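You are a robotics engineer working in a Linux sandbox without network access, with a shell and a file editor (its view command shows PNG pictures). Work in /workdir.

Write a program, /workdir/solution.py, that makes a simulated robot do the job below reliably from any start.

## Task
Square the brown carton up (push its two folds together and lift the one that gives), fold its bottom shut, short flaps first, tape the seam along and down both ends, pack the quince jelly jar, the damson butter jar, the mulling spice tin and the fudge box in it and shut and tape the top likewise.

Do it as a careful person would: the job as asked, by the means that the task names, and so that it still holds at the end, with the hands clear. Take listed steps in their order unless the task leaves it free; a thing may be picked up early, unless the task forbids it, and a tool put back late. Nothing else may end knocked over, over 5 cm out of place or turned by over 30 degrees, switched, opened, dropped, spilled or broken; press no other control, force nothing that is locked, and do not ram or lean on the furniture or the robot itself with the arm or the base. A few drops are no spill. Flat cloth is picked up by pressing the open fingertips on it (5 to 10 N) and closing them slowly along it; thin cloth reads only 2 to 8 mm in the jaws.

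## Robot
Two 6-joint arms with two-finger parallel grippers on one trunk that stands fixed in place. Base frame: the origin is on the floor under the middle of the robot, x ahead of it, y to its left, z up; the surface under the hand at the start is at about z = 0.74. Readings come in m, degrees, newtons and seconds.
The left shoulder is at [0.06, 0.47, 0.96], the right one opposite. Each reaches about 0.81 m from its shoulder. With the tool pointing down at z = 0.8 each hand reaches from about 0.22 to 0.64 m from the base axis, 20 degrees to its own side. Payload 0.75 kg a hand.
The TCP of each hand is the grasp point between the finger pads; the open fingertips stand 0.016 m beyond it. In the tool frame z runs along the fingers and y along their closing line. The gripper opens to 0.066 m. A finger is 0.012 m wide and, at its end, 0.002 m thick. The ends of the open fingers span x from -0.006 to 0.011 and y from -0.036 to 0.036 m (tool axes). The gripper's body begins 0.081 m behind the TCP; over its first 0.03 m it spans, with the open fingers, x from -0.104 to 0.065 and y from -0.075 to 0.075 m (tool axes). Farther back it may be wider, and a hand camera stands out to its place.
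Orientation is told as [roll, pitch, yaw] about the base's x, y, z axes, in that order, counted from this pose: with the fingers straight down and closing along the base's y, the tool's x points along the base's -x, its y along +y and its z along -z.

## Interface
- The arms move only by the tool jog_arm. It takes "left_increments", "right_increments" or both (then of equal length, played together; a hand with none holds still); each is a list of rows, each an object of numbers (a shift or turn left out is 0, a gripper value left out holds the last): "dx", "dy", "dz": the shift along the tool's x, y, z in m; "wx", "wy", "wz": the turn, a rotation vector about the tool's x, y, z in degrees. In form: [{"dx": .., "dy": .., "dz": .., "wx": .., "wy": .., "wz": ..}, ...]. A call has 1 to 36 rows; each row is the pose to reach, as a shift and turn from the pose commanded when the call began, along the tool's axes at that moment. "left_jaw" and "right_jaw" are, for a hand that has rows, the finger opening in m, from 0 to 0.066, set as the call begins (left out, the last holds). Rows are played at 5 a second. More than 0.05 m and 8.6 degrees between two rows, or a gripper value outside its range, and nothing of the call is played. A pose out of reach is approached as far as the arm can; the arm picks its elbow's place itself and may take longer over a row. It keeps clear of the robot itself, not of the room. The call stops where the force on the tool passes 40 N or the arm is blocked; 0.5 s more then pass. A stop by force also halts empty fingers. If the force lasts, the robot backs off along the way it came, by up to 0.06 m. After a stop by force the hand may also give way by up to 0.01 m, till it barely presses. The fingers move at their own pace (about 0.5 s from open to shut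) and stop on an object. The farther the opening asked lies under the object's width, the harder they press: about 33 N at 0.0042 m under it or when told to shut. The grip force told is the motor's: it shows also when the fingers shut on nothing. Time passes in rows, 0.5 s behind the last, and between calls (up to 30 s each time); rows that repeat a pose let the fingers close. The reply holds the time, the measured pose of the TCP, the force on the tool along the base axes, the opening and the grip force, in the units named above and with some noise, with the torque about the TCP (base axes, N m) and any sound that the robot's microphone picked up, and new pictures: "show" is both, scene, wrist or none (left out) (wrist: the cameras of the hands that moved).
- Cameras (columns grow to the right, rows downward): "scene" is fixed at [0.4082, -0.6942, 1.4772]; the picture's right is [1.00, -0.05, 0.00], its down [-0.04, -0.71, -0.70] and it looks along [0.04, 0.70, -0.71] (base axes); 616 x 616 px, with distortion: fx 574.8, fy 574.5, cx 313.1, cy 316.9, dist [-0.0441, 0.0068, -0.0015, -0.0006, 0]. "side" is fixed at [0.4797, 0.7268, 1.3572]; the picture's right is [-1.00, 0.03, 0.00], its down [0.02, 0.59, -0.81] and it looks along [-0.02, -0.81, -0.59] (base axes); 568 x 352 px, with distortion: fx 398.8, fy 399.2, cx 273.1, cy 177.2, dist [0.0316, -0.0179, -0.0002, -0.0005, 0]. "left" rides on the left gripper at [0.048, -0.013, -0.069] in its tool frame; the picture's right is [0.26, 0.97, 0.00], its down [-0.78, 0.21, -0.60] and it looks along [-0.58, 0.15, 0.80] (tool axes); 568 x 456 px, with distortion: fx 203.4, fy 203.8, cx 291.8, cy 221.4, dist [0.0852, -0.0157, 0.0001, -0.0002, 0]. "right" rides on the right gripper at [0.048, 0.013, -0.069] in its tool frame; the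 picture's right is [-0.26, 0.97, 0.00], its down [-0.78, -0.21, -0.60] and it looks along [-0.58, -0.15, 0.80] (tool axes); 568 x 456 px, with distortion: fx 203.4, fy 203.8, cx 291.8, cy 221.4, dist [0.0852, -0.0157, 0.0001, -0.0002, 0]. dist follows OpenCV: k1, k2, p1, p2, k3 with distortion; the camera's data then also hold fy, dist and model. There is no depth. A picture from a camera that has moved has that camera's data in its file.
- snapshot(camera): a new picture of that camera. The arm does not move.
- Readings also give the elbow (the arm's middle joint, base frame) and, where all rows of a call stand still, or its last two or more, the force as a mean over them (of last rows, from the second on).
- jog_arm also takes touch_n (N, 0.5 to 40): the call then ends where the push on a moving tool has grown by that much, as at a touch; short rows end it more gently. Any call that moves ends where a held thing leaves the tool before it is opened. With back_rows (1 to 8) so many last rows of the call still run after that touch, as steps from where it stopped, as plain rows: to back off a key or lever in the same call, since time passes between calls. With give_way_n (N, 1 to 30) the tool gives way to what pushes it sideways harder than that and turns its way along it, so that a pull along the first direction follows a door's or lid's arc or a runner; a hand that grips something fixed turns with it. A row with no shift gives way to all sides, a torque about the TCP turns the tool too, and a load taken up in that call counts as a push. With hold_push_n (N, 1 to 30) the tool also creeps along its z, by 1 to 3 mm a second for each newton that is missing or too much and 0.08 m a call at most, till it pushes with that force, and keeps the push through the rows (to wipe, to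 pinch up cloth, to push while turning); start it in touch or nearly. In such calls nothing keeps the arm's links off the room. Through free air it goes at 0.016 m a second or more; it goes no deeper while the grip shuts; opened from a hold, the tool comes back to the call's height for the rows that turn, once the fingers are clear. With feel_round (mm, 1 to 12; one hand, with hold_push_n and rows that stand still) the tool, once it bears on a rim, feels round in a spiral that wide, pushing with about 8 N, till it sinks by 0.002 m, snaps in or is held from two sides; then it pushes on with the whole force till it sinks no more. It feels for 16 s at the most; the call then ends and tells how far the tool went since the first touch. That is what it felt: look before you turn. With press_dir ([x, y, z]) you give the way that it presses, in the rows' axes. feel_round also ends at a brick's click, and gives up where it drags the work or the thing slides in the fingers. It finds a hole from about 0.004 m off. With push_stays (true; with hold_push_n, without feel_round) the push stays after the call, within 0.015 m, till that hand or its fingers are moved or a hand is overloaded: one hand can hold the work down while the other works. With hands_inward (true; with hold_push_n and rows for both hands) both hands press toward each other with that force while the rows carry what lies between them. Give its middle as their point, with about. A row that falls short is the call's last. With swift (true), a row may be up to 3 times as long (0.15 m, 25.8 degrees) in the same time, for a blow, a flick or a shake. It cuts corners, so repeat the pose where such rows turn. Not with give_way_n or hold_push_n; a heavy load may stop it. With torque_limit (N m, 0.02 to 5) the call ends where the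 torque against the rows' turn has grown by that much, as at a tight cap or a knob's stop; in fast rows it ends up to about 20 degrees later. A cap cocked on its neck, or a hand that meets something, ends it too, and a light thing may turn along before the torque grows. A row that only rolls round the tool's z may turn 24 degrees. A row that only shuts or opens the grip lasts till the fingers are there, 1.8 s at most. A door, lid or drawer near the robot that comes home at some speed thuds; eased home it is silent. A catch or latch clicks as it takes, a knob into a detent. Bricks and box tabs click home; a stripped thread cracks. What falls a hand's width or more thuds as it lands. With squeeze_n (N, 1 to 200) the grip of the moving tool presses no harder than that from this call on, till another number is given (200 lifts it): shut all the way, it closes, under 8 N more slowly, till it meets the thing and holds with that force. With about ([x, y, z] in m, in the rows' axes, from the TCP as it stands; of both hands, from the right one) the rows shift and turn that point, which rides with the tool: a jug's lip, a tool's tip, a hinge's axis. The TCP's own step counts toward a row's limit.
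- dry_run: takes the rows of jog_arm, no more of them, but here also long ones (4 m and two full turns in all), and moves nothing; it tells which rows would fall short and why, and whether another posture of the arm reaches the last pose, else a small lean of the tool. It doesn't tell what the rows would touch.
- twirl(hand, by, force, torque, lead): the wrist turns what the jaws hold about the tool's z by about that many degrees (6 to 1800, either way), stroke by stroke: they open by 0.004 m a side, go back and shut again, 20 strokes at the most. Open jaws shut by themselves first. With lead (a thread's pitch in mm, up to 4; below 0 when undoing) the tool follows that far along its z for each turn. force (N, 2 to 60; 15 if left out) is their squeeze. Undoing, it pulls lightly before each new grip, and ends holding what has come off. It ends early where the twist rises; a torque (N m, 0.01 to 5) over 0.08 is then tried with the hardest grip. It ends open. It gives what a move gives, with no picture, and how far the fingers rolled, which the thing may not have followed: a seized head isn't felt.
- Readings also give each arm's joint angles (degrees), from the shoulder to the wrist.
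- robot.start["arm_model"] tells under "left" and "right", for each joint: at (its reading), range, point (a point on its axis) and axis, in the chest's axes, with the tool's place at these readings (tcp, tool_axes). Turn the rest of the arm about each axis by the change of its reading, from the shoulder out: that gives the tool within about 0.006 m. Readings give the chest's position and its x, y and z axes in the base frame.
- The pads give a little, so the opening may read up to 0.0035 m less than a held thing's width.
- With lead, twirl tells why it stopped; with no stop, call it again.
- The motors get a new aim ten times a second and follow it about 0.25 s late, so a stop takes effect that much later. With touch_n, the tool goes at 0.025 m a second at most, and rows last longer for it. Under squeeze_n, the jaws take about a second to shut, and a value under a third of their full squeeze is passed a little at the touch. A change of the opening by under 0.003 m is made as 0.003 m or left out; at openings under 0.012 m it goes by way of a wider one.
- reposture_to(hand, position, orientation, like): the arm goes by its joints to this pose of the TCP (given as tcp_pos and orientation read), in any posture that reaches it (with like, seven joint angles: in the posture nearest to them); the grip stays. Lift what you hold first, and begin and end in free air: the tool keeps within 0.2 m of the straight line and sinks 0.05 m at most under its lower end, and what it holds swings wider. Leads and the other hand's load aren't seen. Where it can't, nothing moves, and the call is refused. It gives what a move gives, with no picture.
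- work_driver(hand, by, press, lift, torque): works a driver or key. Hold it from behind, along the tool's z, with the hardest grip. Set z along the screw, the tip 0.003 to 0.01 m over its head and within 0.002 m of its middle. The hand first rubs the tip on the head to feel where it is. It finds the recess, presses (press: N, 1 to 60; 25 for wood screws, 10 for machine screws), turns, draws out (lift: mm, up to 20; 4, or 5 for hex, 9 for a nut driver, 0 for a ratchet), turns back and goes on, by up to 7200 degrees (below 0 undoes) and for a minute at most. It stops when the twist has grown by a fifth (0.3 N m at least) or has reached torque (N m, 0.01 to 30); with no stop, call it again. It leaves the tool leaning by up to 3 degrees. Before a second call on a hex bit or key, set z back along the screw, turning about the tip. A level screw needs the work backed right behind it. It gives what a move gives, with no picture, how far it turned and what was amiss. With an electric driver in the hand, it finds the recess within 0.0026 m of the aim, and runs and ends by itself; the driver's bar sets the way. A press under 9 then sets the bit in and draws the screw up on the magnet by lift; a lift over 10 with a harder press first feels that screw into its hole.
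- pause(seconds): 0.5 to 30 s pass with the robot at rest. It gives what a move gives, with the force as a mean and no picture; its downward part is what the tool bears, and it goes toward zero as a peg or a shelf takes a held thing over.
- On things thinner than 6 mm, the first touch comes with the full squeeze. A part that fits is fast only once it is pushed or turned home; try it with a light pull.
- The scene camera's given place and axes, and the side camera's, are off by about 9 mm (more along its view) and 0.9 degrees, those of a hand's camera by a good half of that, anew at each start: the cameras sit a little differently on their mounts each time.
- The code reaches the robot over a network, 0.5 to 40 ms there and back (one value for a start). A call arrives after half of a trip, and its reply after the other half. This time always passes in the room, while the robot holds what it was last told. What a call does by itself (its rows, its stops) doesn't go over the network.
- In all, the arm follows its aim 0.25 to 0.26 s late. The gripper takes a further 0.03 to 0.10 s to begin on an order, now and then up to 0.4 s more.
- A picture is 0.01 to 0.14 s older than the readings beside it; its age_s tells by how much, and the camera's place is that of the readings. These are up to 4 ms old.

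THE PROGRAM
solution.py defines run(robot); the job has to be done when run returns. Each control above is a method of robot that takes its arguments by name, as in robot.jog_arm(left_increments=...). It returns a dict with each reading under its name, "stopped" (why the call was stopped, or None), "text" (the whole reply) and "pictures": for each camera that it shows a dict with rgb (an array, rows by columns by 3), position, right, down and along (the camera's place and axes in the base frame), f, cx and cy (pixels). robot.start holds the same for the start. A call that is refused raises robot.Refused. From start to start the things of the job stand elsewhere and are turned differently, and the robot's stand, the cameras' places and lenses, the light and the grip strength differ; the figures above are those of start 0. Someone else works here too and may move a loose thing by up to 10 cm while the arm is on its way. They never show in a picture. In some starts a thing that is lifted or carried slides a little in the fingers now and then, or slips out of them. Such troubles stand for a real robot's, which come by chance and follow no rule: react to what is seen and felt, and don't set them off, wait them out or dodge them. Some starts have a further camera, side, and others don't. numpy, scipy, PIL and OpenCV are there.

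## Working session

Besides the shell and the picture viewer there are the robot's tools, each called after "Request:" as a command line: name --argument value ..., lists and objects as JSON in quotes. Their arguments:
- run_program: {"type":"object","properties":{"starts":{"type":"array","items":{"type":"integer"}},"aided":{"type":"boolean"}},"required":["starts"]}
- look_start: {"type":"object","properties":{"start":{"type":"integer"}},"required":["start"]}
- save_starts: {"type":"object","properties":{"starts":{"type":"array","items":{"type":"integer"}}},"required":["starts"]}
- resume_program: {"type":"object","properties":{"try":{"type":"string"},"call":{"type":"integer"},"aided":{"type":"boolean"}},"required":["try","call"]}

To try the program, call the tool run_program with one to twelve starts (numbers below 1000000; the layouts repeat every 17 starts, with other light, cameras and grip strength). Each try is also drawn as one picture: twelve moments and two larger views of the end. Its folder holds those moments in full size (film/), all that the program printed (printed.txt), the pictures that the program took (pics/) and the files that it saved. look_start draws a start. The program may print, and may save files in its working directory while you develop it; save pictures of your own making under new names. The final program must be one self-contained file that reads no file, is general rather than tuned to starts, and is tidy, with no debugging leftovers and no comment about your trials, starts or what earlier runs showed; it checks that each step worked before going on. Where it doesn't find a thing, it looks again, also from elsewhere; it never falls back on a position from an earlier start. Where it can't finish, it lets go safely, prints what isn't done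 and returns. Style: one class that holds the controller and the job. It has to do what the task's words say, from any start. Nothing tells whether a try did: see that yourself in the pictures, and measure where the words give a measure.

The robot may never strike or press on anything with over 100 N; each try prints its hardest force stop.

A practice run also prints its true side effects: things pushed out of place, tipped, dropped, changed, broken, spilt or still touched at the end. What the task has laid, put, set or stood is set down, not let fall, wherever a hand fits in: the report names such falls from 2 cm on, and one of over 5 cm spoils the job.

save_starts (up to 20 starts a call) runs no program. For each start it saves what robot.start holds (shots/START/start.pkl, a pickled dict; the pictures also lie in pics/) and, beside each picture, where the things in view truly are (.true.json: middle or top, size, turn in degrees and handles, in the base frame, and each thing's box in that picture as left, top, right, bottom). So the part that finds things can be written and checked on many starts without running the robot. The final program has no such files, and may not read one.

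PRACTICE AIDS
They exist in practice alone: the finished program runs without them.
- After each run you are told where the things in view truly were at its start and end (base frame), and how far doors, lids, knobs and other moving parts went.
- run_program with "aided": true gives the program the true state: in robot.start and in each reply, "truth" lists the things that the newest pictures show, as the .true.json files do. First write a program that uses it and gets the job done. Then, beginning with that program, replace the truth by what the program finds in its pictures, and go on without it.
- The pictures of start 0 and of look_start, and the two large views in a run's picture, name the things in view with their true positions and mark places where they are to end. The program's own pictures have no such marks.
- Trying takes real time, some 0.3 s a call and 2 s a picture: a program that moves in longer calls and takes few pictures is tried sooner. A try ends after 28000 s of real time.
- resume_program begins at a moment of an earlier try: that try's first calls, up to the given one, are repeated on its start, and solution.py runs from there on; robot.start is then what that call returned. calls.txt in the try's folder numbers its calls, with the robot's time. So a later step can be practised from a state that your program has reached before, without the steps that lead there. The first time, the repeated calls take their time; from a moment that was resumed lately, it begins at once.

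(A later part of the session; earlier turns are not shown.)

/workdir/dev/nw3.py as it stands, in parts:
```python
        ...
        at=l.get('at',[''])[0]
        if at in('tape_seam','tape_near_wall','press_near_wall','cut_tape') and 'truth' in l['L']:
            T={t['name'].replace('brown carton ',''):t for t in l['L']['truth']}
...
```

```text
truly, parts that move: brown carton left bottom flap turns from 90 (shut) to 0 (open) degrees: 0 at the start, 0 to 106.4 on the way, 89.7 at the end; brown carton left wall turns from 90 (shut) to 0 (open) degrees: 2 at the start, 2 to 135 on the way, 90.4 at the end; brown carton front bottom flap turns from 90 (shut) to 0 (open) degrees: 0 at the start, -6 to 90.3 on the way, 89.8 at the end; brown carton left top flap turns from 90 (shut) to 0 (open) degrees: 0 at the start, 0 to 0 on the way, 0 at the end; brown carton front top flap turns from 90 (shut) to 0 (open) degrees: 0 at the start, -110.1 to 5.2 on the way, -53.6 at the end; brown carton back bottom flap turns from 90 (shut) to 0 (open) degrees: 0 at the start, -1.5 to 90.3 on the way, 89.8 at the end; brown carton back wall turns from 90 (shut) to 0 (open) degrees: 178 at the start, 45 to 178 on the way, 89.6 at the end; brown carton right bottom flap turns from 90 (shut) to 0 (open) degrees: -0 at the start, -0 to 108.2 on the way, 89.7 at the end
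Trying again, as the quince jar slipped out of the fingers
Trying again, as the quince jar is not to be seen
Trying again, as the quince jar is not to be seen

start 405: the program ran to its end; ended at 598 s after 478 calls; force stops 0; side effects: none; picture: runs/076_start405/film.png
truly, at the start (base frame, m): brown carton middle [0.47, -0.14, 0.742], turned -90.0 degrees; quince jelly jar middle [0.399, 0.205, 0.784], turned 94.0 degrees; brown carton inside top [0.425, -0.14, 0.818], turned -90.0 degrees; damson butter jar middle [0.402, 0.295, 0.784], turned 94.0 degrees; mulling spice tin middle [0.499, 0.203, 0.773], turned 80.0 degrees; fudge box middle [0.502, 0.293, 0.766], turned 91.0 degrees; brown carton left bottom flap middle [0.385, -0.105, 0.748], turned to 0.0 degrees (shut 90.0, open 0.0); brown carton front bottom flap middle [0.381, -0.14, 0.742], turned to 0.0 degrees (shut 90.0, open 0.0); brown carton left wall middle [0.47, -0.105, 0.748], turned to 2.0 degrees (shut 90.0, open 0.0); brown carton back bottom flap middle [0.381, -0.29, 0.751], turned to 0.0 degrees (shut 90.0, open 0.0); brown carton left top flap middle [0.555, -0.105, 0.748], turned to 0.0 degrees (shut 90.0, open 0.0); brown carton back wall middle [0.47, -0.29, 0.751], turned to 178.0 degrees (shut 90.0, open 0.0); brown carton front top flap middle [0.559, -0.14, 0.742], turned to 0.0 degrees (shut 90.0, open 0.0); brown carton right bottom flap middle [0.385, -0.325, 0.744], turned to -0.0 degrees (shut 90.0, open 0.0); preserves board middle [0.45, 0.249, 0.744], turned 88.0 degrees; brown carton right wall middle [0.47, -0.325, 0.744], turned to 2.0 degrees (shut 90.0, open 0.0)
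truly, at the end (base frame, m): brown carton middle [0.357, -0.188, 0.792], turned 146.0 degrees; brown carton right top flap middle [0.338, -0.083, 0.839], turned to 90.0 degrees (shut 90.0, open 0.0); brown carton front top flap middle [0.378, -0.157, 0.843], turned to 89.7 degrees (shut 90.0, open 0.0); brown carton back top flap middle [0.42, -0.091, 0.843], turned to 90.3 degrees (shut 90.0, open 0.0); brown carton right wall middle [0.306, -0.062, 0.792], turned to 89.4 degrees (shut 90.0, open 0.0); brown carton left top flap middle [0.46, -0.165, 0.839], turned to 90.0 degrees (shut 90.0, open 0.0); brown carton back wall middle [0.441, -0.06, 0.792], turned to 90.6 degrees (shut 90.0, open 0.0); brown carton left wall middle [0.492, -0.186, 0.792], turned to 89.4 degrees (shut 90.0, open 0.0); preserves board middle [0.45, 0.249, 0.744], turned 88.0 degrees
truly, parts that move: brown carton left bottom flap turns from 90 (shut) to 0 (open) degrees: 0 at the start, 0 to 104.5 on the way, 89.7 at the end; brown carton front bottom flap turns from 90 (shut) to 0 (open) degrees: 0 at the start, -5.7 to 90.3 on the way, 90 at the end; brown carton left wall turns from 90 (shut) to 0 (open) degrees: 2 at the start, 2 to 135 on the way, 89.4 at the end; brown carton back bottom flap turns from 90 (shut) to 0 (open) degrees: 0 at the start, -1.5 to 90.3 on the way, 90 at the end; brown carton left top flap turns from 90 (shut) to 0 (open) degrees: 0 at the start, -2 to 105.5 on the way, 90 at the end; brown carton back wall turns from 90 (shut) to 0 (open) degrees: 178 at the start, 45 to 178 on the way, 90.6 at the end; brown carton front top flap turns from 90 (shut) to 0 (open) degrees: 0 at the start, -111.4 to 90.3 on the way, 89.7 at the end; brown carton right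 bottom flap turns from 90 (shut) to 0 (open) degrees: -0 at the start, -0 to 106.2 on the way, 89.7 at the end

start 412: the program ran to its end; ended at 584 s after 469 calls; force stops 0; side effects: none; picture: runs/076_start412/film.png
truly, at the start (base frame, m): brown carton middle [0.37, -0.04, 0.742], turned -90.0 degrees; quince jelly jar middle [0.446, 0.358, 0.784], turned -79.0 degrees; brown carton inside top [0.325, -0.04, 0.818], turned -90.0 degrees; damson butter jar middle [0.453, 0.268, 0.784], turned -79.0 degrees; mulling spice tin middle [0.347, 0.35, 0.773], turned -93.0 degrees; fudge box middle [0.354, 0.26, 0.766], turned -82.0 degrees; brown carton left bottom flap middle [0.285, -0.005, 0.748], turned to 0.0 degrees (shut 90.0, open 0.0); brown carton front bottom flap middle [0.281, -0.04, 0.742], turned to 0.0 degrees (shut 90.0, open 0.0); brown carton left wall middle [0.37, -0.005, 0.748], turned to 2.0 degrees (shut 90.0, open 0.0); brown carton back bottom flap middle [0.281, -0.19, 0.751], turned to 0.0 degrees (shut 90.0, open 0.0); brown carton back wall middle [0.37, -0.19, 0.751], turned to 178.0 degrees (shut 90.0, open 0.0); brown carton left top flap middle [0.455, -0.005, 0.748], turned to 0.0 degrees (shut 90.0, open 0.0); preserves board middle [0.4, 0.309, 0.744], turned -85.0 degrees; brown carton front top flap middle [0.459, -0.04, 0.742], turned to 0.0 degrees (shut 90.0, open 0.0); brown carton back top flap middle [0.459, -0.19, 0.751], turned to 0.0 degrees (shut 90.0, open 0.0)
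truly, at the end (base frame, m): brown carton middle [0.34, -0.218, 0.792], turned 146.0 degrees; brown carton right top flap middle [0.321, -0.112, 0.839], turned to 90.0 degrees (shut 90.0, open 0.0); brown carton front top flap middle [0.361, -0.186, 0.843], turned to 90.3 degrees (shut 90.0, open 0.0); brown carton back top flap middle [0.403, -0.121, 0.843], turned to 90.3 degrees (shut 90.0, open 0.0); brown carton right wall middle [0.289, -0.091, 0.792], turned to 89.2 degrees (shut 90.0, open 0.0); brown carton left top flap middle [0.443, -0.195, 0.839], turned to 90.0 degrees (shut 90.0, open 0.0); brown carton back wall middle [0.424, -0.089, 0.792], turned to 90.8 degrees (shut 90.0, open 0.0); brown carton left wall middle [0.475, -0.216, 0.792], turned to 89.2 degrees (shut 90.0, open 0.0); red tape gun middle [0.444, -0.453, 0.769], turned 17.0 degrees
truly, parts that move: brown carton left bottom flap turns from 90 (shut) to 0 (open) degrees: 0 at the start, 0 to 103.9 on the way, 89.7 at the end; brown carton front bottom flap turns from 90 (shut) to 0 (open) degrees: 0 at the start, -5.5 to 90.3 on the way, 90 at the end; brown carton left wall turns from 90 (shut) to 0 (open) degrees: 2 at the start, 2 to 135 on the way, 89.2 at the end; brown carton back bottom flap turns from 90 (shut) to 0 (open) degrees: 0 at the start, -1.5 to 90.3 on the way, 90 at the end; brown carton back wall turns from 90 (shut) to 0 (open) degrees: 178 at the start, 45 to 178 on the way, 90.8 at the end; brown carton left top flap turns from 90 (shut) to 0 (open) degrees: 0 at the start, -2.2 to 101.8 on the way, 90 at the end; brown carton front top flap turns from 90 (shut) to 0 (open) degrees: 0 at the start, -111.5 to 90.3 on the way, 90.3 at the end; brown carton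 back top flap turns from 90 (shut) to 0 (open) degrees: 0 at the start, -106.2 to 90.3 on the way, 90.3 at the end

start 413: the program ran to its end; ended at 594 s after 474 calls; force stops 0; side effects: none; picture: runs/076_start413/film.png
truly, at the start (base frame, m): brown carton middle [0.42, -0.14, 0.742], turned -90.0 degrees; quince jelly jar middle [0.538, 0.287, 0.784], turned -96.0 degrees; brown carton inside top [0.375, -0.14, 0.818], turned -90.0 degrees; damson butter jar middle [0.519, 0.199, 0.784], turned -96.0 degrees; mulling spice tin middle [0.44, 0.308, 0.773], turned -110.0 degrees; fudge box middle [0.422, 0.22, 0.766], turned -99.0 degrees; brown carton left bottom flap middle [0.335, -0.105, 0.748], turned to 0.0 degrees (shut 90.0, open 0.0); brown carton front bottom flap middle [0.331, -0.14, 0.742], turned to 0.0 degrees (shut 90.0, open 0.0); brown carton left wall middle [0.42, -0.105, 0.748], turned to 2.0 degrees (shut 90.0, open 0.0); brown carton back bottom flap middle [0.331, -0.29, 0.751], turned to 0.0 degrees (shut 90.0, open 0.0); brown carton left top flap middle [0.505, -0.105, 0.748], turned to 0.0 degrees (shut 90.0, open 0.0); brown carton back wall middle [0.42, -0.29, 0.751], turned to 178.0 degrees (shut 90.0, open 0.0); brown carton front top flap middle [0.509, -0.14, 0.742], turned to 0.0 degrees (shut 90.0, open 0.0); preserves board middle [0.48, 0.254, 0.744], turned -102.0 degrees; brown carton back top flap middle [0.509, -0.29, 0.751], turned to 0.0 degrees (shut 90.0, open 0.0)
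truly, at the end (base frame, m): brown carton middle [0.333, -0.217, 0.792], turned 148.0 degrees; brown carton right top flap middle [0.311, -0.112, 0.839], turned to 90.0 degrees (shut 90.0, open 0.0); brown carton front top flap middle [0.353, -0.185, 0.843], turned to 89.7 degrees (shut 90.0, open 0.0); brown carton back top flap middle [0.393, -0.118, 0.843], turned to 90.3 degrees (shut 90.0, open 0.0); brown carton right wall middle [0.278, -0.092, 0.792], turned to 89.2 degrees (shut 90.0, open 0.0); brown carton left top flap middle [0.435, -0.191, 0.839], turned to 90.0 degrees (shut 90.0, open 0.0); brown carton back wall middle [0.413, -0.086, 0.792], turned to 90.8 degrees (shut 90.0, open 0.0); brown carton right bottom flap middle [0.311, -0.112, 0.745], turned to 89.7 degrees (shut 90.0, open 0.0); brown carton left wall middle [0.468, -0.21, 0.792], turned to 89.2 degrees (shut 90.0, open 0.0); red tape gun middle [0.462, -0.51, 0.769], turned 4.0 degrees
truly, parts that move: brown carton left bottom flap turns from 90 (shut) to 0 (open) degrees: 0 at the start, 0 to 102.3 on the way, 89.7 at the end; brown carton front bottom flap turns from 90 (shut) to 0 (open) degrees: 0 at the start, -5.9 to 90.3 on the way, 89.9 at the end; brown carton left wall turns from 90 (shut) to 0 (open) degrees: 2 at the start, 2 to 135 on the way, 89.2 at the end; brown carton back bottom flap turns from 90 (shut) to 0 (open) degrees: 0 at the start, -1.5 to 90.3 on the way, 89.9 at the end; brown carton left top flap turns from 90 (shut) to 0 (open) degrees: 0 at the start, -2.1 to 100.4 on the way, 90 at the end; brown carton back wall turns from 90 (shut) to 0 (open) degrees: 178 at the start, 45 to 178 on the way, 90.8 at the end; brown carton front top flap turns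 from 90 (shut) to 0 (open) degrees: 0 at the start, -111.2 to 90.3 on the way, 89.7 at the end; brown carton back top flap turns from 90 (shut) to 0 (open) degrees: 0 at the start, -107.4 to 90.3 on the way, 90.3 at the end

start 414: the program ran to its end; ended at 561 s after 468 calls; force stops 0; side effects: none; picture: runs/076_start414/film.png
truly, at the start (base frame, m): brown carton middle [0.37, -0.14, 0.742], turned -90.0 degrees; quince jelly jar middle [0.354, 0.187, 0.784], turned -173.0 degrees; brown carton inside top [0.325, -0.14, 0.818], turned -90.0 degrees; damson butter jar middle [0.264, 0.185, 0.784], turned -173.0 degrees; mulling spice tin middle [0.352, 0.287, 0.773], turned 173.0 degrees; fudge box middle [0.262, 0.285, 0.766], turned -176.0 degrees; brown carton left wall middle [0.37, -0.105, 0.748], turned to 2.0 degrees (shut 90.0, open 0.0); brown carton left bottom flap middle [0.285, -0.105, 0.748], turned to 0.0 degrees (shut 90.0, open 0.0); brown carton front bottom flap middle [0.281, -0.14, 0.742], turned to 0.0 degrees (shut 90.0, open 0.0); brown carton left top flap middle [0.455, -0.105, 0.748], turned to 0.0 degrees (shut 90.0, open 0.0); brown carton front top flap middle [0.459, -0.14, 0.742], turned to 0.0 degrees (shut 90.0, open 0.0); brown carton back wall middle [0.37, -0.29, 0.751], turned to 178.0 degrees (shut 90.0, open 0.0); brown carton back bottom flap middle [0.281, -0.29, 0.751], turned to 0.0 degrees (shut 90.0, open 0.0); preserves board middle [0.308, 0.236, 0.744], turned -179.0 degrees; brown carton back top flap middle [0.459, -0.29, 0.751], turned to 0.0 degrees (shut 90.0, open 0.0); brown carton right wall middle [0.37, -0.325, 0.744], turned to 2.0 degrees (shut 90.0, open 0.0)
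truly, at the end (base frame, m): brown carton middle [0.344, -0.21, 0.792], turned 145.0 degrees; brown carton right top flap middle [0.327, -0.104, 0.839], turned to 90.0 degrees (shut 90.0, open 0.0); brown carton front top flap middle [0.366, -0.178, 0.843], turned to 90.3 degrees (shut 90.0, open 0.0); brown carton back top flap middle [0.409, -0.114, 0.843], turned to 90.3 degrees (shut 90.0, open 0.0); brown carton right wall middle [0.295, -0.083, 0.792], turned to 89.6 degrees (shut 90.0, open 0.0); brown carton left top flap middle [0.448, -0.188, 0.839], turned to 90.0 degrees (shut 90.0, open 0.0); brown carton back wall middle [0.431, -0.083, 0.792], turned to 90.4 degrees (shut 90.0, open 0.0); brown carton right bottom flap middle [0.327, -0.104, 0.745], turned to 89.7 degrees (shut 90.0, open 0.0); brown carton left wall middle [0.48, -0.21, 0.792], turned to 89.6 degrees (shut 90.0, open 0.0); preserves board middle [0.308, 0.236, 0.744], turned -179.0 degrees; red tape gun middle [0.473, -0.555, 0.769], turned -23.0 degrees
truly, parts that move: brown carton left wall turns from 90 (shut) to 0 (open) degrees: 2 at the start, 2 to 135 on the way, 89.6 at the end; brown carton left bottom flap turns from 90 (shut) to 0 (open) degrees: 0 at the start, 0 to 105.6 on the way, 89.7 at the end; brown carton front bottom flap turns from 90 (shut) to 0 (open) degrees: 0 at the start, -5.1 to 90.3 on the way, 90 at the end; brown carton left top flap turns from 90 (shut) to 0 (open) degrees: 0 at the start, -1.8 to 100.7 on the way, 90 at the end; brown carton front top flap turns from 90 (shut) to 0 (open) degrees: 0 at the start, -110.3 to 90.3 on the way, 90.3 at the end; brown carton back wall turns from 90 (shut) to 0 (open) degrees: 178 at the start, 45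 to 178 on the way, 90.4 at the end; brown carton back bottom flap turns from 90 (shut) to 0 (open) degrees: 0 at the start, -1.5 to 90.3 on the way, 90 at the end; brown carton back top flap turns from 90 (shut) to 0 (open) degrees: 0 at the start, -108.8 to 90.3 on the way, 90.3 at the end

start 415: the program ran to its end; ended at 631 s after 523 calls; force stops 0; side effects: none; picture: runs/076_start415/film.png
truly, at the start (base frame, m): brown carton middle [0.47, -0.09, 0.742], turned -90.0 degrees; quince jelly jar middle [0.573, 0.348, 0.784], turned -101.0 degrees; brown carton inside top [0.425, -0.09, 0.818], turned -90.0 degrees; damson butter jar middle [0.547, 0.262, 0.784], turned -101.0 degrees; mulling spice tin middle [0.477, 0.377, 0.773], turned -115.0 degrees; fudge box middle [0.452, 0.29, 0.766], turned -104.0 degrees; brown carton left bottom flap middle [0.385, -0.055, 0.748], turned to 0.0 degrees (shut 90.0, open 0.0); brown carton front bottom flap middle [0.381, -0.09, 0.742], turned to 0.0 degrees (shut 90.0, open 0.0); brown carton left wall middle [0.47, -0.055, 0.748], turned to 2.0 degrees (shut 90.0, open 0.0); preserves board middle [0.512, 0.319, 0.744], turned -107.0 degrees; brown carton back bottom flap middle [0.381, -0.24, 0.751], turned to 0.0 degrees (shut 90.0, open 0.0); brown carton back wall middle [0.47, -0.24, 0.751], turned to 178.0 degrees (shut 90.0, open 0.0); brown carton left top flap middle [0.555, -0.055, 0.748], turned to 0.0 degrees (shut 90.0, open 0.0); brown carton right bottom flap middle [0.385, -0.275, 0.744], turned to -0.0 degrees (shut 90.0, open 0.0); brown carton front top flap middle [0.559, -0.09, 0.742], turned to 0.0 degrees (shut 90.0, open 0.0); brown carton right wall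 middle [0.47, -0.275, 0.744], turned to 2.0 degrees (shut 90.0, open 0.0)
truly, at the end (base frame, m): brown carton middle [0.351, -0.186, 0.792], turned 147.0 degrees; quince jelly jar middle [0.409, -0.093, 0.779], turned 104.0 degrees; brown carton front top flap middle [0.365, -0.165, 0.871], turned to 42.4 degrees (shut 90.0, open 0.0); brown carton back top flap middle [0.42, -0.079, 0.871], turned to 43.6 degrees (shut 90.0, open 0.0); brown carton right top flap middle [0.331, -0.081, 0.841], turned to 86.7 degrees (shut 90.0, open 0.0); brown carton left top flap middle [0.454, -0.162, 0.841], turned to 86.6 degrees (shut 90.0, open 0.0); red tape gun middle [0.543, -0.444, 0.769], turned -12.0 degrees; brown carton back wall middle [0.434, -0.057, 0.792], turned to 90.4 degrees (shut 90.0, open 0.0); brown carton left wall middle [0.486, -0.182, 0.792], turned to 89.6 degrees (shut 90.0, open 0.0); carton leaflet middle [0.785, -0.045, 0.873], turned -81.0 degrees
truly, parts that move: brown carton left bottom flap turns from 90 (shut) to 0 (open) degrees: 0 at the start, 0 to 105.5 on the way, 89.7 at the end; brown carton front bottom flap turns from 90 (shut) to 0 (open) degrees: 0 at the start, -5.1 to 90.3 on the way, 89.5 at the end; brown carton left wall turns from 90 (shut) to 0 (open) degrees: 2 at the start, 2 to 135 on the way, 89.6 at the end; brown carton back bottom flap turns from 90 (shut) to 0 (open) degrees: 0 at the start, -1.1 to 90.3 on the way, 89.9 at the end; brown carton back wall turns from 90 (shut) to 0 (open) degrees: 178 at the start, 45 to 178 on the way, 90.4 at the end; brown carton left top flap turns from 90 (shut) to 0 (open) degrees: 0 at the start, -1.5 to 99.9 on the way, 86.6 at the end; brown carton right bottom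 flap turns from 90 (shut) to 0 (open) degrees: -0 at the start, -0 to 108.1 on the way, 89.7 at the end; brown carton front top flap turns from 90 (shut) to 0 (open) degrees: 0 at the start, -114 to 90.3 on the way, 42.4 at the end
Trying again, as the tape did not take on the far wall
Trying again, as the tape did not take on the far wall

start 416: the program ran to its end; ended at 638 s after 494 calls; force stops 0; side effects: none; picture: runs/076_start416/film.png
truly, at the start (base frame, m): brown carton middle [0.42, -0.14, 0.742], turned -90.0 degrees; quince jelly jar middle [0.514, 0.244, 0.784], turned -85.0 degrees; brown carton inside top [0.375, -0.14, 0.818], turned -90.0 degrees; damson butter jar middle [0.512, 0.154, 0.784], turned -85.0 degrees; mulling spice tin middle [0.414, 0.246, 0.773], turned -99.0 degrees; fudge box middle [0.412, 0.156, 0.766], turned -88.0 degrees; preserves board middle [0.463, 0.2, 0.744], turned -91.0 degrees; brown carton left bottom flap middle [0.335, -0.105, 0.748], turned to 0.0 degrees (shut 90.0, open 0.0); brown carton front bottom flap middle [0.331, -0.14, 0.742], turned to 0.0 degrees (shut 90.0, open 0.0); brown carton left wall middle [0.42, -0.105, 0.748], turned to 2.0 degrees (shut 90.0, open 0.0); brown carton back bottom flap middle [0.331, -0.29, 0.751], turned to 0.0 degrees (shut 90.0, open 0.0); brown carton back wall middle [0.42, -0.29, 0.751], turned to 178.0 degrees (shut 90.0, open 0.0); brown carton right bottom flap middle [0.335, -0.325, 0.744], turned to -0.0 degrees (shut 90.0, open 0.0); brown carton right wall middle [0.42, -0.325, 0.744], turned to 2.0 degrees (shut 90.0, open 0.0); brown carton left top flap middle [0.505, -0.105, 0.748], turned to 0.0 degrees (shut 90.0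, open 0.0); brown carton front top flap middle [0.509, -0.14, 0.742], turned to 0.0 degrees (shut 90.0, open 0.0)
truly, at the end (base frame, m): brown carton middle [0.346, -0.209, 0.792], turned 146.0 degrees; brown carton right top flap middle [0.328, -0.103, 0.839], turned to 90.0 degrees (shut 90.0, open 0.0); brown carton front top flap middle [0.368, -0.177, 0.843], turned to 90.1 degrees (shut 90.0, open 0.0); brown carton back top flap middle [0.41, -0.113, 0.843], turned to 90.3 degrees (shut 90.0, open 0.0); brown carton right wall middle [0.297, -0.082, 0.792], turned to 89.4 degrees (shut 90.0, open 0.0); brown carton left top flap middle [0.45, -0.187, 0.839], turned to 90.0 degrees (shut 90.0, open 0.0); brown carton back wall middle [0.432, -0.081, 0.792], turned to 90.6 degrees (shut 90.0, open 0.0); brown carton right bottom flap middle [0.328, -0.103, 0.745], turned to 89.7 degrees (shut 90.0, open 0.0); brown carton left wall middle [0.481, -0.208, 0.792], turned to 89.4 degrees (shut 90.0, open 0.0); brown carton front bottom flap middle [0.368, -0.177, 0.742], turned to 90.0 degrees (shut 90.0, open 0.0); preserves board middle [0.463, 0.2, 0.744], turned -91.0 degrees
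truly, parts that move: brown carton left bottom flap turns from 90 (shut) to 0 (open) degrees: 0 at the start, 0 to 104.1 on the way, 89.7 at the end; brown carton front bottom flap turns from 90 (shut) to 0 (open) degrees: 0 at the start, -5.8 to 90.3 on the way, 90 at the end; brown carton left wall turns from 90 (shut) to 0 (open) degrees: 2 at the start, 2 to 135 on the way, 89.4 at the end; brown carton back bottom flap turns from 90 (shut) to 0 (open) degrees: 0 at the start, -1.5 to 90.3 on the way, 90 at the end; brown carton back wall turns from 90 (shut) to 0 (open) degrees: 178 at the start, 45 to 178 on the way, 90.6 at the end; brown carton right bottom flap turns from 90 (shut) to 0 (open) degrees: -0 at the start, -0 to 110 on the way, 89.7 at the end; brown carton right wall turns from 90 (shut) to 0 (open) degrees: 2 at the start, 2 to 135 on the way, 89.4 at the end; brown carton left top flap turns from 90 (shut) to 0 (open) degrees: 0 at the start, -2.5 to 100.1 on the way, 90 at the end

start 417: the program ran to its end; ended at 622 s after 496 calls; force stops 0; side effects: none; picture: runs/076_start417/film.png
truly, at the start (base frame, m): brown carton middle [0.37, -0.19, 0.742], turned -90.0 degrees; quince jelly jar middle [0.327, 0.146, 0.784], turned 99.0 degrees; brown carton inside top [0.325, -0.19, 0.818], turned -90.0 degrees; damson butter jar middle [0.322, 0.236, 0.784], turned 99.0 degrees; mulling spice tin middle [0.427, 0.152, 0.773], turned 85.0 degrees; fudge box middle [0.422, 0.242, 0.766], turned 96.0 degrees; preserves board middle [0.375, 0.194, 0.744], turned 93.0 degrees; brown carton left wall middle [0.37, -0.155, 0.748], turned to 2.0 degrees (shut 90.0, open 0.0); brown carton left top flap middle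 [0.455, -0.155, 0.748], turned to 0.0 degrees (shut 90.0, open 0.0); brown carton front top flap middle [0.459, -0.19, 0.742], turned to 0.0 degrees (shut 90.0, open 0.0); brown carton left bottom flap middle [0.285, -0.155, 0.748], turned to 0.0 degrees (shut 90.0, open 0.0); brown carton front bottom flap middle [0.281, -0.19, 0.742], turned to 0.0 degrees (shut 90.0, open 0.0); brown carton back wall middle [0.37, -0.34, 0.751], turned to 178.0 degrees (shut 90.0, open 0.0); brown carton back top flap middle [0.459, -0.34, 0.751], turned to 0.0 degrees (shut 90.0, open 0.0); brown carton back bottom flap middle [0.281, -0.34, 0.751], turned to 0.0 degrees (shut 90.0, open 0.0); brown carton right wall middle [0.37, -0.375, 0.744], turned to 2.0 degrees (shut 90.0, open 0.0)
truly, at the end (base frame, m): brown carton middle [0.35, -0.213, 0.792], turned 146.0 degrees; brown carton right top flap middle [0.331, -0.107, 0.839], turned to 90.0 degrees (shut 90.0, open 0.0); brown carton front top flap middle [0.371, -0.181, 0.843], turned to 90.3 degrees (shut 90.0, open 0.0); brown carton back top flap middle [0.412, -0.116, 0.843], turned to 90.3 degrees (shut 90.0, open 0.0); brown carton right wall middle [0.299, -0.087, 0.792], turned to 89.2 degrees (shut 90.0, open 0.0); brown carton left top flap middle [0.453, -0.19, 0.839], turned to 90.0 degrees (shut 90.0, open 0.0); brown carton back wall middle [0.434, -0.084, 0.792], turned to 90.8 degrees (shut 90.0, open 0.0); brown carton right bottom flap middle [0.331, -0.107, 0.745], turned to 89.7 degrees (shut 90.0, open 0.0); brown carton left wall middle [0.485, -0.21, 0.792], turned to 89.2 degrees (shut 90.0, open 0.0); preserves board middle [0.375, 0.194, 0.744], turned 93.0 degrees
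truly, parts that move: brown carton left wall turns from 90 (shut) to 0 (open) degrees: 2 at the start, 2 to 135 on the way, 89.2 at the end; brown carton left top flap turns from 90 (shut) to 0 (open) degrees: 0 at the start, -2.2 to 102.5 on the way, 90 at the end; brown carton front top flap turns from 90 (shut) to 0 (open) degrees: 0 at the start, -110.7 to 90.3 on the way, 90.3 at the end; brown carton left bottom flap turns from 90 (shut) to 0 (open) degrees: 0 at the start, 0 to 105.1 on the way, 89.7 at the end; brown carton front bottom flap turns from 90 (shut) to 0 (open) degrees: 0 at the start, -5.4 to 90.3 on the way, 90 at the end; brown carton back wall turns from 90 (shut) to 0 (open) degrees: 178 at the start, 45 to 178 on the way, 90.8 at the end; brown carton back top flap turns from 90 (shut) to 0 (open) degrees: 0 at the start, -110.7 to 90.3 on the way, 90.3 at the end; brown carton back bottom flap turns from 90 (shut) to 0 (open) degrees: 0 at the start, -1.5 to 90.3 on the way, 90 at the end

start 418: the program ran to its end; ended at 620 s after 494 calls; force stops 0; side effects: none; picture: runs/076_start418/film.png
truly, at the start (base frame, m): brown carton middle [0.37, -0.24, 0.742], turned -90.0 degrees; quince jelly jar middle [0.421, 0.183, 0.784], turned -115.0 degrees; brown carton inside top [0.325, -0.24, 0.818], turned -90.0 degrees; damson butter jar middle [0.375, 0.106, 0.784], turned -115.0 degrees; mulling spice tin middle [0.335, 0.234, 0.773], turned -129.0 degrees; fudge box middle [0.289, 0.157, 0.766], turned -118.0 degrees; brown carton left wall middle [0.37, -0.205, 0.748], turned to 2.0 degrees (shut 90.0, open 0.0); preserves board middle [0.355, 0.17, 0.744], turned -121.0 degrees; brown carton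 left bottom flap middle [0.285, -0.205, 0.748], turned to 0.0 degrees (shut 90.0, open 0.0); brown carton left top flap middle [0.455, -0.205, 0.748], turned to 0.0 degrees (shut 90.0, open 0.0); brown carton front bottom flap middle [0.281, -0.24, 0.742], turned to 0.0 degrees (shut 90.0, open 0.0); brown carton front top flap middle [0.459, -0.24, 0.742], turned to 0.0 degrees (shut 90.0, open 0.0); brown carton back wall middle [0.37, -0.39, 0.751], turned to 178.0 degrees (shut 90.0, open 0.0); brown carton back bottom flap middle [0.281, -0.39, 0.751], turned to 0.0 degrees (shut 90.0, open 0.0); brown carton back top flap middle [0.459, -0.39, 0.751], turned to 0.0 degrees (shut 90.0, open 0.0); brown carton right wall middle [0.37, -0.425, 0.744], turned to 2.0 degrees (shut 90.0, open 0.0)
truly, at the end (base frame, m): brown carton middle [0.34, -0.233, 0.793], turned 148.0 degrees; brown carton right top flap middle [0.319, -0.128, 0.839], turned to 90.0 degrees (shut 90.0, open 0.0); brown carton front top flap middle [0.361, -0.2, 0.843], turned to 89.7 degrees (shut 90.0, open 0.0); brown carton back top flap middle [0.401, -0.134, 0.843], turned to 90.3 degrees (shut 90.0, open 0.0); brown carton right wall middle [0.287, -0.107, 0.793], turned to 89.5 degrees (shut 90.0, open 0.0); brown carton left top flap middle [0.443, -0.207, 0.839], turned to 90.0 degrees (shut 90.0, open 0.0); brown carton back wall middle [0.422, -0.102, 0.792], turned to 90.5 degrees (shut 90.0, open 0.0); brown carton right bottom flap middle [0.319, -0.128, 0.746], turned to 89.7 degrees (shut 90.0, open 0.0); brown carton left wall middle [0.476, -0.227, 0.793], turned to 89.5 degrees (shut 90.0, open 0.0); preserves board middle [0.355, 0.17, 0.744], turned -121.0 degrees
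truly, parts that move: brown carton left wall turns from 90 (shut) to 0 (open) degrees: 2 at the start, 2 to 135 on the way, 89.5 at the end; brown carton left bottom flap turns from 90 (shut) to 0 (open) degrees: 0 at the start, 0 to 106.1 on the way, 89.7 at the end; brown carton left top flap turns from 90 (shut) to 0 (open) degrees: 0 at the start, -2.3 to 102.5 on the way, 90 at the end; brown carton front bottom flap turns from 90 (shut) to 0 (open) degrees: 0 at the start, -7.1 to 90.3 on the way, 89 at the end; brown carton front top flap turns from 90 (shut) to 0 (open) degrees: 0 at the start, -110.6 to 90.3 on the way, 89.7 at the end; brown carton back wall turns from 90 (shut) to 0 (open) degrees: 178 at the start, 45 to 178 on the way, 90.5 at the end; brown carton back bottom flap turns from 90 (shut) to 0 (open) degrees: 0 at the start, -1.5 to 90.3 on the way, 89.9 at the end; brown carton back top flap turns from 90 (shut) to 0 (open) degrees: 0 at the start, -85.4 to 90.3 on the way, 90.3 at the end

start 419: the program ran to its end; ended at 576 s after 451 calls; force stops 0; side effects: none; picture: runs/076_start419/film.png
truly, at the start (base frame, m): brown carton middle [0.42, -0.04, 0.742], turned -90.0 degrees; quince jelly jar middle [0.421, 0.304, 0.784], turned 176.0 degrees; brown carton inside top [0.375, -0.04, 0.818], turned -90.0 degrees; damson butter jar middle [0.333, 0.32, 0.784], turned 176.0 degrees; mulling spice tin middle [0.439, 0.402, 0.773], turned 162.0 degrees; fudge box middle [0.351, 0.418, 0.766], turned 173.0 degrees; brown carton left bottom flap middle [0.335, -0.005, 0.748], turned to 0.0 degrees (shut 90.0, open 0.0); brown carton left wall middle [0.42, -0.005, 0.748], turned to 2.0 degrees (shut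 90.0, open 0.0); brown carton front bottom flap middle [0.331, -0.04, 0.742], turned to 0.0 degrees (shut 90.0, open 0.0); brown carton left top flap middle [0.505, -0.005, 0.748], turned to 0.0 degrees (shut 90.0, open 0.0); preserves board middle [0.386, 0.361, 0.744], turned 170.0 degrees; brown carton front top flap middle [0.509, -0.04, 0.742], turned to 0.0 degrees (shut 90.0, open 0.0); brown carton back bottom flap middle [0.331, -0.19, 0.751], turned to 0.0 degrees (shut 90.0, open 0.0); brown carton back wall middle [0.42, -0.19, 0.751], turned to 178.0 degrees (shut 90.0, open 0.0); brown carton right bottom flap middle [0.335, -0.225, 0.744], turned to -0.0 degrees (shut 90.0, open 0.0); brown carton right wall middle [0.42, -0.225, 0.744], turned to 2.0 degrees (shut 90.0, open 0.0)
truly, at the end (base frame, m): brown carton middle [0.348, -0.228, 0.792], turned 149.0 degrees; brown carton right top flap middle [0.324, -0.123, 0.839], turned to 90.0 degrees (shut 90.0, open 0.0); brown carton front top flap middle [0.367, -0.195, 0.843], turned to 89.7 degrees (shut 90.0, open 0.0); brown carton back top flap middle [0.406, -0.128, 0.843], turned to 90.3 degrees (shut 90.0, open 0.0); brown carton right wall middle [0.291, -0.103, 0.792], turned to 89.4 degrees (shut 90.0, open 0.0); brown carton left top flap middle [0.45, -0.2, 0.839], turned to 90.0 degrees (shut 90.0, open 0.0); brown carton back wall middle [0.426, -0.095, 0.792], turned to 90.6 degrees (shut 90.0, open 0.0); brown carton right bottom flap middle [0.324, -0.123, 0.745], turned to 89.7 degrees (shut 90.0, open 0.0); brown carton left wall middle [0.483, -0.219, 0.792], turned to 89.4 degrees (shut 90.0, open 0.0); red tape gun middle [0.464, -0.388, 0.769], turned -5.0 degrees
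truly, parts that move: brown carton left bottom flap turns from 90 (shut) to 0 (open) degrees: 0 at the start, 0 to 104.8 on the way, 89.7 at the end; brown carton left wall turns from 90 (shut) to 0 (open) degrees: 2 at the start, 2 to 135 on the way, 89.4 at the end; brown carton front bottom flap turns from 90 (shut) to 0 (open) degrees: 0 at the start, -6.1 to 90.3 on the way, 89.7 at the end; brown carton left top flap turns from 90 (shut) to 0 (open) degrees: 0 at the start, -2.3 to 103.1 on the way, 90 at the end; brown carton front top flap turns from 90 (shut) to 0 (open) degrees: 0 at the start, -113.7 to 90.3 on the way, 89.7 at the end; brown carton back bottom flap turns from 90 (shut) to 0 (open) degrees: 0 at the start, -1.5 to 90.3 on the way, 90 at the end; brown carton back wall turns from 90 (shut) to 0 (open) degrees: 178 at the start, 45 to 178 on the way, 90.6 at the end; brown carton right bottom flap turns from 90 (shut) to 0 (open) degrees: -0 at the start, -0 to 110.1 on the way, 89.7 at the end
```

```bash
cd /workdir/runs; for r in 076_start*; do echo "== $r: $(awk '/^=== [0-9]/{s=$2} /LOST|BAD|RETRY|Error|=== END|=== FAI/{print s": "substr($0,1,90)}' $r/out.txt | tr -s ' ' | tr '\n' ';')"; done | cut -c1-900; cd ../dev; sed -i "s/'tape_near_wall','press_near_wall','cut_tape')/'tape_near_wall','press_near_wall','roll_down_near_wall','cut_tape')/" nw3.py; python3 nw3.py "076_*" | cut -c1-250; python3 fw2.py "076_*" | cut -c1-250
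```

```text
== 076_start401: 11: RETRY the quince jar slipped out of the fingers;11: RETRY the quince jar is not to be seen;11: RETRY the quince jar is not to be seen;11: === FAILED Traceback (most recent call last):;11: raise RuntimeError(f'the {name} is not to be seen');11: RuntimeError: the quince jar is not to be seen;
== 076_start402: 18: === END 548.2;
== 076_start405: 18: === END 597.8;
== 076_start410: 5: RETRY the tape did not take on the far wall;11: see#50 LOST ag[0 0 0 0] 4.1s [370 -47] A3 sk-1 fl[ 0 -48 -1 -61] ERR[-14 139 -10 -1];11: see#51 LOST ag[0 0 0 0] 4.0s [370 -47] A3 sk-1 fl[ 0 -48 -1 -61] ERR[-14 139 -10 -1];11: RETRY the carton is not to be seen;12: RETRY the right arm was blocked;12: RETRY the right arm was blocked;12: see#54 LOST ag[0 0 0 0] 4.3s [370 -38] A0 sk-1 fl[ 0 -48 -1 -61] ERR[-74 48 15 0];12: see#55 LOST ag[0 0 0 0] 3.9s [370 -38] A0 sk-1 fl[ 0 -48 -1 -61] ERR[-74 48 15 0];12: RETRY the carton is not to be seen;12: see#56 LOST ag[0 0 0 0] 3.7s [370 -38] A0 sk-1 fl[ 0 -48 -1 -61] ERR[-74 48 15 0];12: see#57 LOST ag[0 0 0 0] 3.9s [370 -38] A0 sk-1 fl[ 0 -48 -1 -61] ERR[-74 48 15 0];12: === FAILED ][1]();12: raise RuntimeError(f'the {name} is not to be seen');12: RuntimeError: the carton is not to be seen;
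== 076_start412: 18: === END 583.4;
== 076_start413: 18: === END 593.7;
== 076_start414: 18: === END 560.8;
== 076_start415: 16: RETRY the tape did not take on the far wall;16: RETRY the tape did not take on the far wall;16: === FAILED Traceback (most recent call last):;16: raise RuntimeError('the tape did not take on the far wall');16: RuntimeError: the tape did not take on the far wall;
== 076_start416: 18: === END 637.5;
== 076_start417: 18: === END 621.6;
== 076_start418: 18: === END 619.5;
== 076_start419: 18: === END 576.3;
401 bot -2R -9RRR -10 | 6,-17 6,-33 6,-38 4,-41 0,-46R -3,-53 -8,-54c -9,-53!c
402 bot -4R -5RRR -7 | -3,-7 -5,-25 -7,-27 -8,-29R -10,-50R -8,-48!c
402 top 3R 1RRR -4 | 4,-6 3,-24 2,-25 -0,-28 1,-34R 0,-48R -1,-47!R!c
405 bot 1RR 13RRR 11 | 15,-16 14,-31 11,-34 7,-39 9,-44R 9,-45 16,-48!c
405 top 3RR -11RRR -16 | 6,-13 4,-30 3,-33 2,-37 -2,-42 -3,-43R -2,-45 0,-46!Rc -1,-46!c
410 bot 3RRR -1RRR -4 | 8,-12 10,-27 10,-33 12,-38R 13,-55 12,-59!c
412 bot -0RR 2RRR 3 | 12,-8 10,-23 10,-35 5,-43 3,-47 3,-49!R 3,-49 10,-54!c
412 top 9RR 6RRR 2 | 9,-15 9,-32 4,-39 4,-43 3,-48 4,-50!R!R 3,-51 -6,-50c -7,-50!c
413 bot 4RR 3RRR 2 | 14,-15 11,-32 10,-38 9,-44 7,-48 4,-51!R 4,-51 4,-52c 3,-51!c
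413 top 5R 2RRR 3 | 9,-14 8,-31 6,-37 4,-40 3,-42R 3,-44 -2,-44!Rc -3,-43!c
414 bot -5R 2RRR 5 | 3,-19 0,-37 -3,-41 -3,-40R -3,-53 3,-53!c
414 top 4R -1RRR -2 | 3,-12 0,-28 -3,-31R -3,-46R 2,-46!Rc 2,-45!c
415 bot -1RR 0RRR 2 | 8,-18 6,-33 3,-37 4,-42 1,-46R 2,-47 4,-49c 2,-49!c
416 bot -6RR 4RRR -2 | 4,-16 3,-31 -1,-34 -6,-36 -8,-45 -7,-48!R -7,-48 -1,-50c -3,-51!c
416 top -5R 4RRR 7 | -3,-14 -4,-29 -10,-33 -9,-35 -9,-39R -12,-48 -6,-48!Rc -6,-46!c
417 bot -2RR 7RRR 9 | 8,-9 16,-23 17,-38R 16,-48 12,-54!c
417 top -1RR 8RRR 10 | 8,-5 9,-12 9,-30R 9,-43R 7,-45c 8,-44!c
418 bot -5RR -8RRR -14 | 5,-18 5,-33 5,-38 4,-42 -4,-46R -4,-51 -7,-54c -8,-52!c
418 top -2RR 3RRR 5 | 12,-19 11,-33 11,-38 12,-37R 0,-51!R -2,-51c -3,-50!c
419 bot -3RR -11RRR -12 | 10,-19 8,-34 8,-38 8,-41R 5,-57 4,-56!c
419 top 1R -0RRR -9 | 5,-9 3,-27 -4,-28R -2,-48R 1,-49!R!c
401 sk-0 128,-3,-55 l11k2F-8 | 127,-5,-54 l11k0F-4 | 126,-8,-43 l12k1F9R | 128,-6,-30 l14k1F19R | 127,-6,-21 l16k1F18 | 127,-6,-11 l18k0F18R
402 sk-1 129,-1,-55 l11k2F-8 | 128,-2,-56 l12k1F-4 | 130,-4,-43 l13k2F7R | 130,-4,-30 l16k1F12R | 127,-3,-21 l17k2F10 | 128,-6,-11 l18k3F6R
402 sk-1 128,-3,-51 l11k1F-6R | 126,-4,-51 l11k2F-1 | 129,-6,-37 l13k3F10!R | 126,-3,-25 l14k4F16 | 127,-4,-17 l16k2F15R | 127,-3,-6 l19k2F14
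405 sk1 128,1,-53 l11k0F-10 | 126,-1,-55 l12k-1F-8 | 127,-3,-41 l13k1F10R | 128,-2,-30 l15k0F21 | 128,-3,-21 l17k-1F16 | 127,-3,-8 l19k0F19R
405 sk-1 128,1,-52 l10k0F-5 | 128,0,-53 l11k1F-1R | 127,-0,-40 l12k2F7!R | 127,0,-27 l14k1F13R | 127,2,-16 l16k1F12R | 128,2,-5 l18k2F10
410 sk1 127,1,-62 l11k1F-10 | 127,0,-63 l12k0F-8 | 126,-2,-51 l13k1F9 | 127,-1,-41 l15k-1F18R | 126,-0,-29 l16k-1F19R | 128,0,-19 l19k-1F17
410 sk0 127,1,-50 l11k-1F-10 | 127,2,-53 l11k-1F-7 | 127,-4,-43 l12k2F9R | 128,-3,-31 l14k0F22R | 128,-2,-22 l16k1F22 | 128,-3,-10 l18k1F23R
412 sk0 127,6,-56 l11k1F-10 | 128,4,-57 l12k1F-8 | 127,2,-46 l13k0F9R | 126,4,-32 l15k1F18R | 128,3,-23 l17k0F18 | 125,3,-12 l18k1F18R
412 sk-1 127,2,-54 l10k1F-7 | 128,4,-55 l12k0F-5R | 128,1,-42 l13k2F6!R | 126,6,-30 l15k0F11R | 128,3,-20 l17k1F12 | 126,6,-7 l19k1F13R
413 sk0 127,8,-52 l11k-2F-10 | 129,3,-52 l12k0F-7 | 128,1,-40 l13k1F7R | 127,2,-29 l15k0F21R | 128,2,-18 l17k0F20 | 128,-1,-6 l19k2F20R
413 sk-1 128,7,-51 l11k1F-6R | 127,3,-52 l12k3F-4 | 128,3,-39 l13k2F6!R | 128,5,-25 l15k4F16R | 127,5,-15 l17k3F15R | 127,1,-6 l19k4F12
414 sk-0 129,3,-58 l10k0F-9 | 128,1,-58 l11k-1F-6 | 128,-1,-45 l12k2F6R | 126,-1,-32 l13k2F18R | 127,-0,-23 l16k0F18 | 127,-0,-12 l18k1F17R
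414 sk-1 128,2,-55 l10k2F-6R | 128,2,-55 l12k3F-3 | 127,4,-40 l13k1F7!R | 128,5,-31 l15k1F9R | 127,6,-19 l16k1F10 | 127,2,-9 l18k2F11R
415 sk0 126,0,-55 l10k-2F-11 | 126,-2,-57 l12k1F-8 | 128,-3,-42 l13k1F9R | 126,-2,-31 l15k0F20R | 126,-3,-20 l17k0F18 | 128,-3,-10 l20k2F20R
415 sk-0 126,5,-56 l11k-1F-6R | 129,4,-57 l13k0F-5 | 127,5,-43 l13k1F5!R | 128,9,-30 l16k-1F11 | 127,9,-19 l17k-1F9 | 125,9,-8 l19k0F9R
415 sk-0 128,4,-55 l11k1F-7 | 125,6,-56 l11k1F-6R | 127,10,-44 l13k-1F5!R | 128,10,-33 l15k-1F8R | 127,10,-18 l17k0F11 | 126,10,-9 l19k0F7
415 sk-0 127,-2,-52 l11k1F-6 | 126,1,-54 l11k0F-4R | 128,-0,-41 l13k0F5 | 128,0,-28 l14k0F8!R | 126,0,-19 l16k0F6 | 128,-3,-7 l18k2F6R
416 sk0 128,4,-56 l10k1F-10 | 127,2,-57 l12k2F-7 | 128,-0,-44 l13k1F10R | 126,-1,-33 l14k2F20R | 128,-1,-23 l17k2F20 | 127,-4,-12 l19k3F20R
416 sk-0 128,2,-53 l10k1F-6 | 127,-2,-52 l10k4F1R | 128,-3,-41 l12k4F9!R | 127,-1,-27 l14k3F16R | 127,-4,-17 l16k4F16R | 127,-4,-6 l18k4F15
417 sk1 128,2,-56 l11k0F-12 | 127,-0,-59 l12k-1F-9 | 129,-1,-48 l13k-1F7R | 126,-0,-36 l15k0F22R | 127,-1,-25 l17k-1F21 | 127,-1,-15 l19k0F20R
417 sk-1 127,-1,-54 l11k2F-6 | 128,-1,-55 l12k3F-5R | 125,-2,-44 l12k3F6!R | 126,-2,-31 l14k1F11R | 127,3,-20 l17k1F13 | 127,1,-9 l19k3F13R
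418 sk0 126,-1,-52 l11k0F-9 | 129,-5,-53 l12k3F-5 | 128,-7,-42 l13k2F10R | 126,-5,-30 l14k2F21R | 127,-5,-19 l17k2F21 | 129,-5,-8 l19k2F21R
418 sk0 126,4,-50 l10k0F-6 | 129,3,-51 l12k1F-3R!R | 127,1,-39 l12k2F8 | 126,3,-25 l14k2F17R | 127,3,-15 l16k1F15R | 128,3,-4 l18k1F16
419 sk1 127,1,-58 l9k2F-8 | 127,-1,-57 l10k0F-4 | 128,-2,-44 l12k2F6R | 128,-1,-29 l14k2F18R | 128,-1,-20 l16k0F18 | 128,-3,-11 l17k0F17R
419 sk-1 127,1,-54 l10k0F-6 | 127,-1,-54 l11k1F-4R | 127,3,-40 l12k1F8!R | 128,1,-29 l15k3F16R | 128,0,-19 l17k1F15 | 126,0,-9 l18k2F14R
```

```bash
cd /workdir/dev; python3 wall.py "076_*" 5:check_shut,16:check_shut left && python3 -c "
from PIL import Image; im=Image.open('/tmp/m.png'); print(im.size)"
```

```text
(1500, 1085)
```

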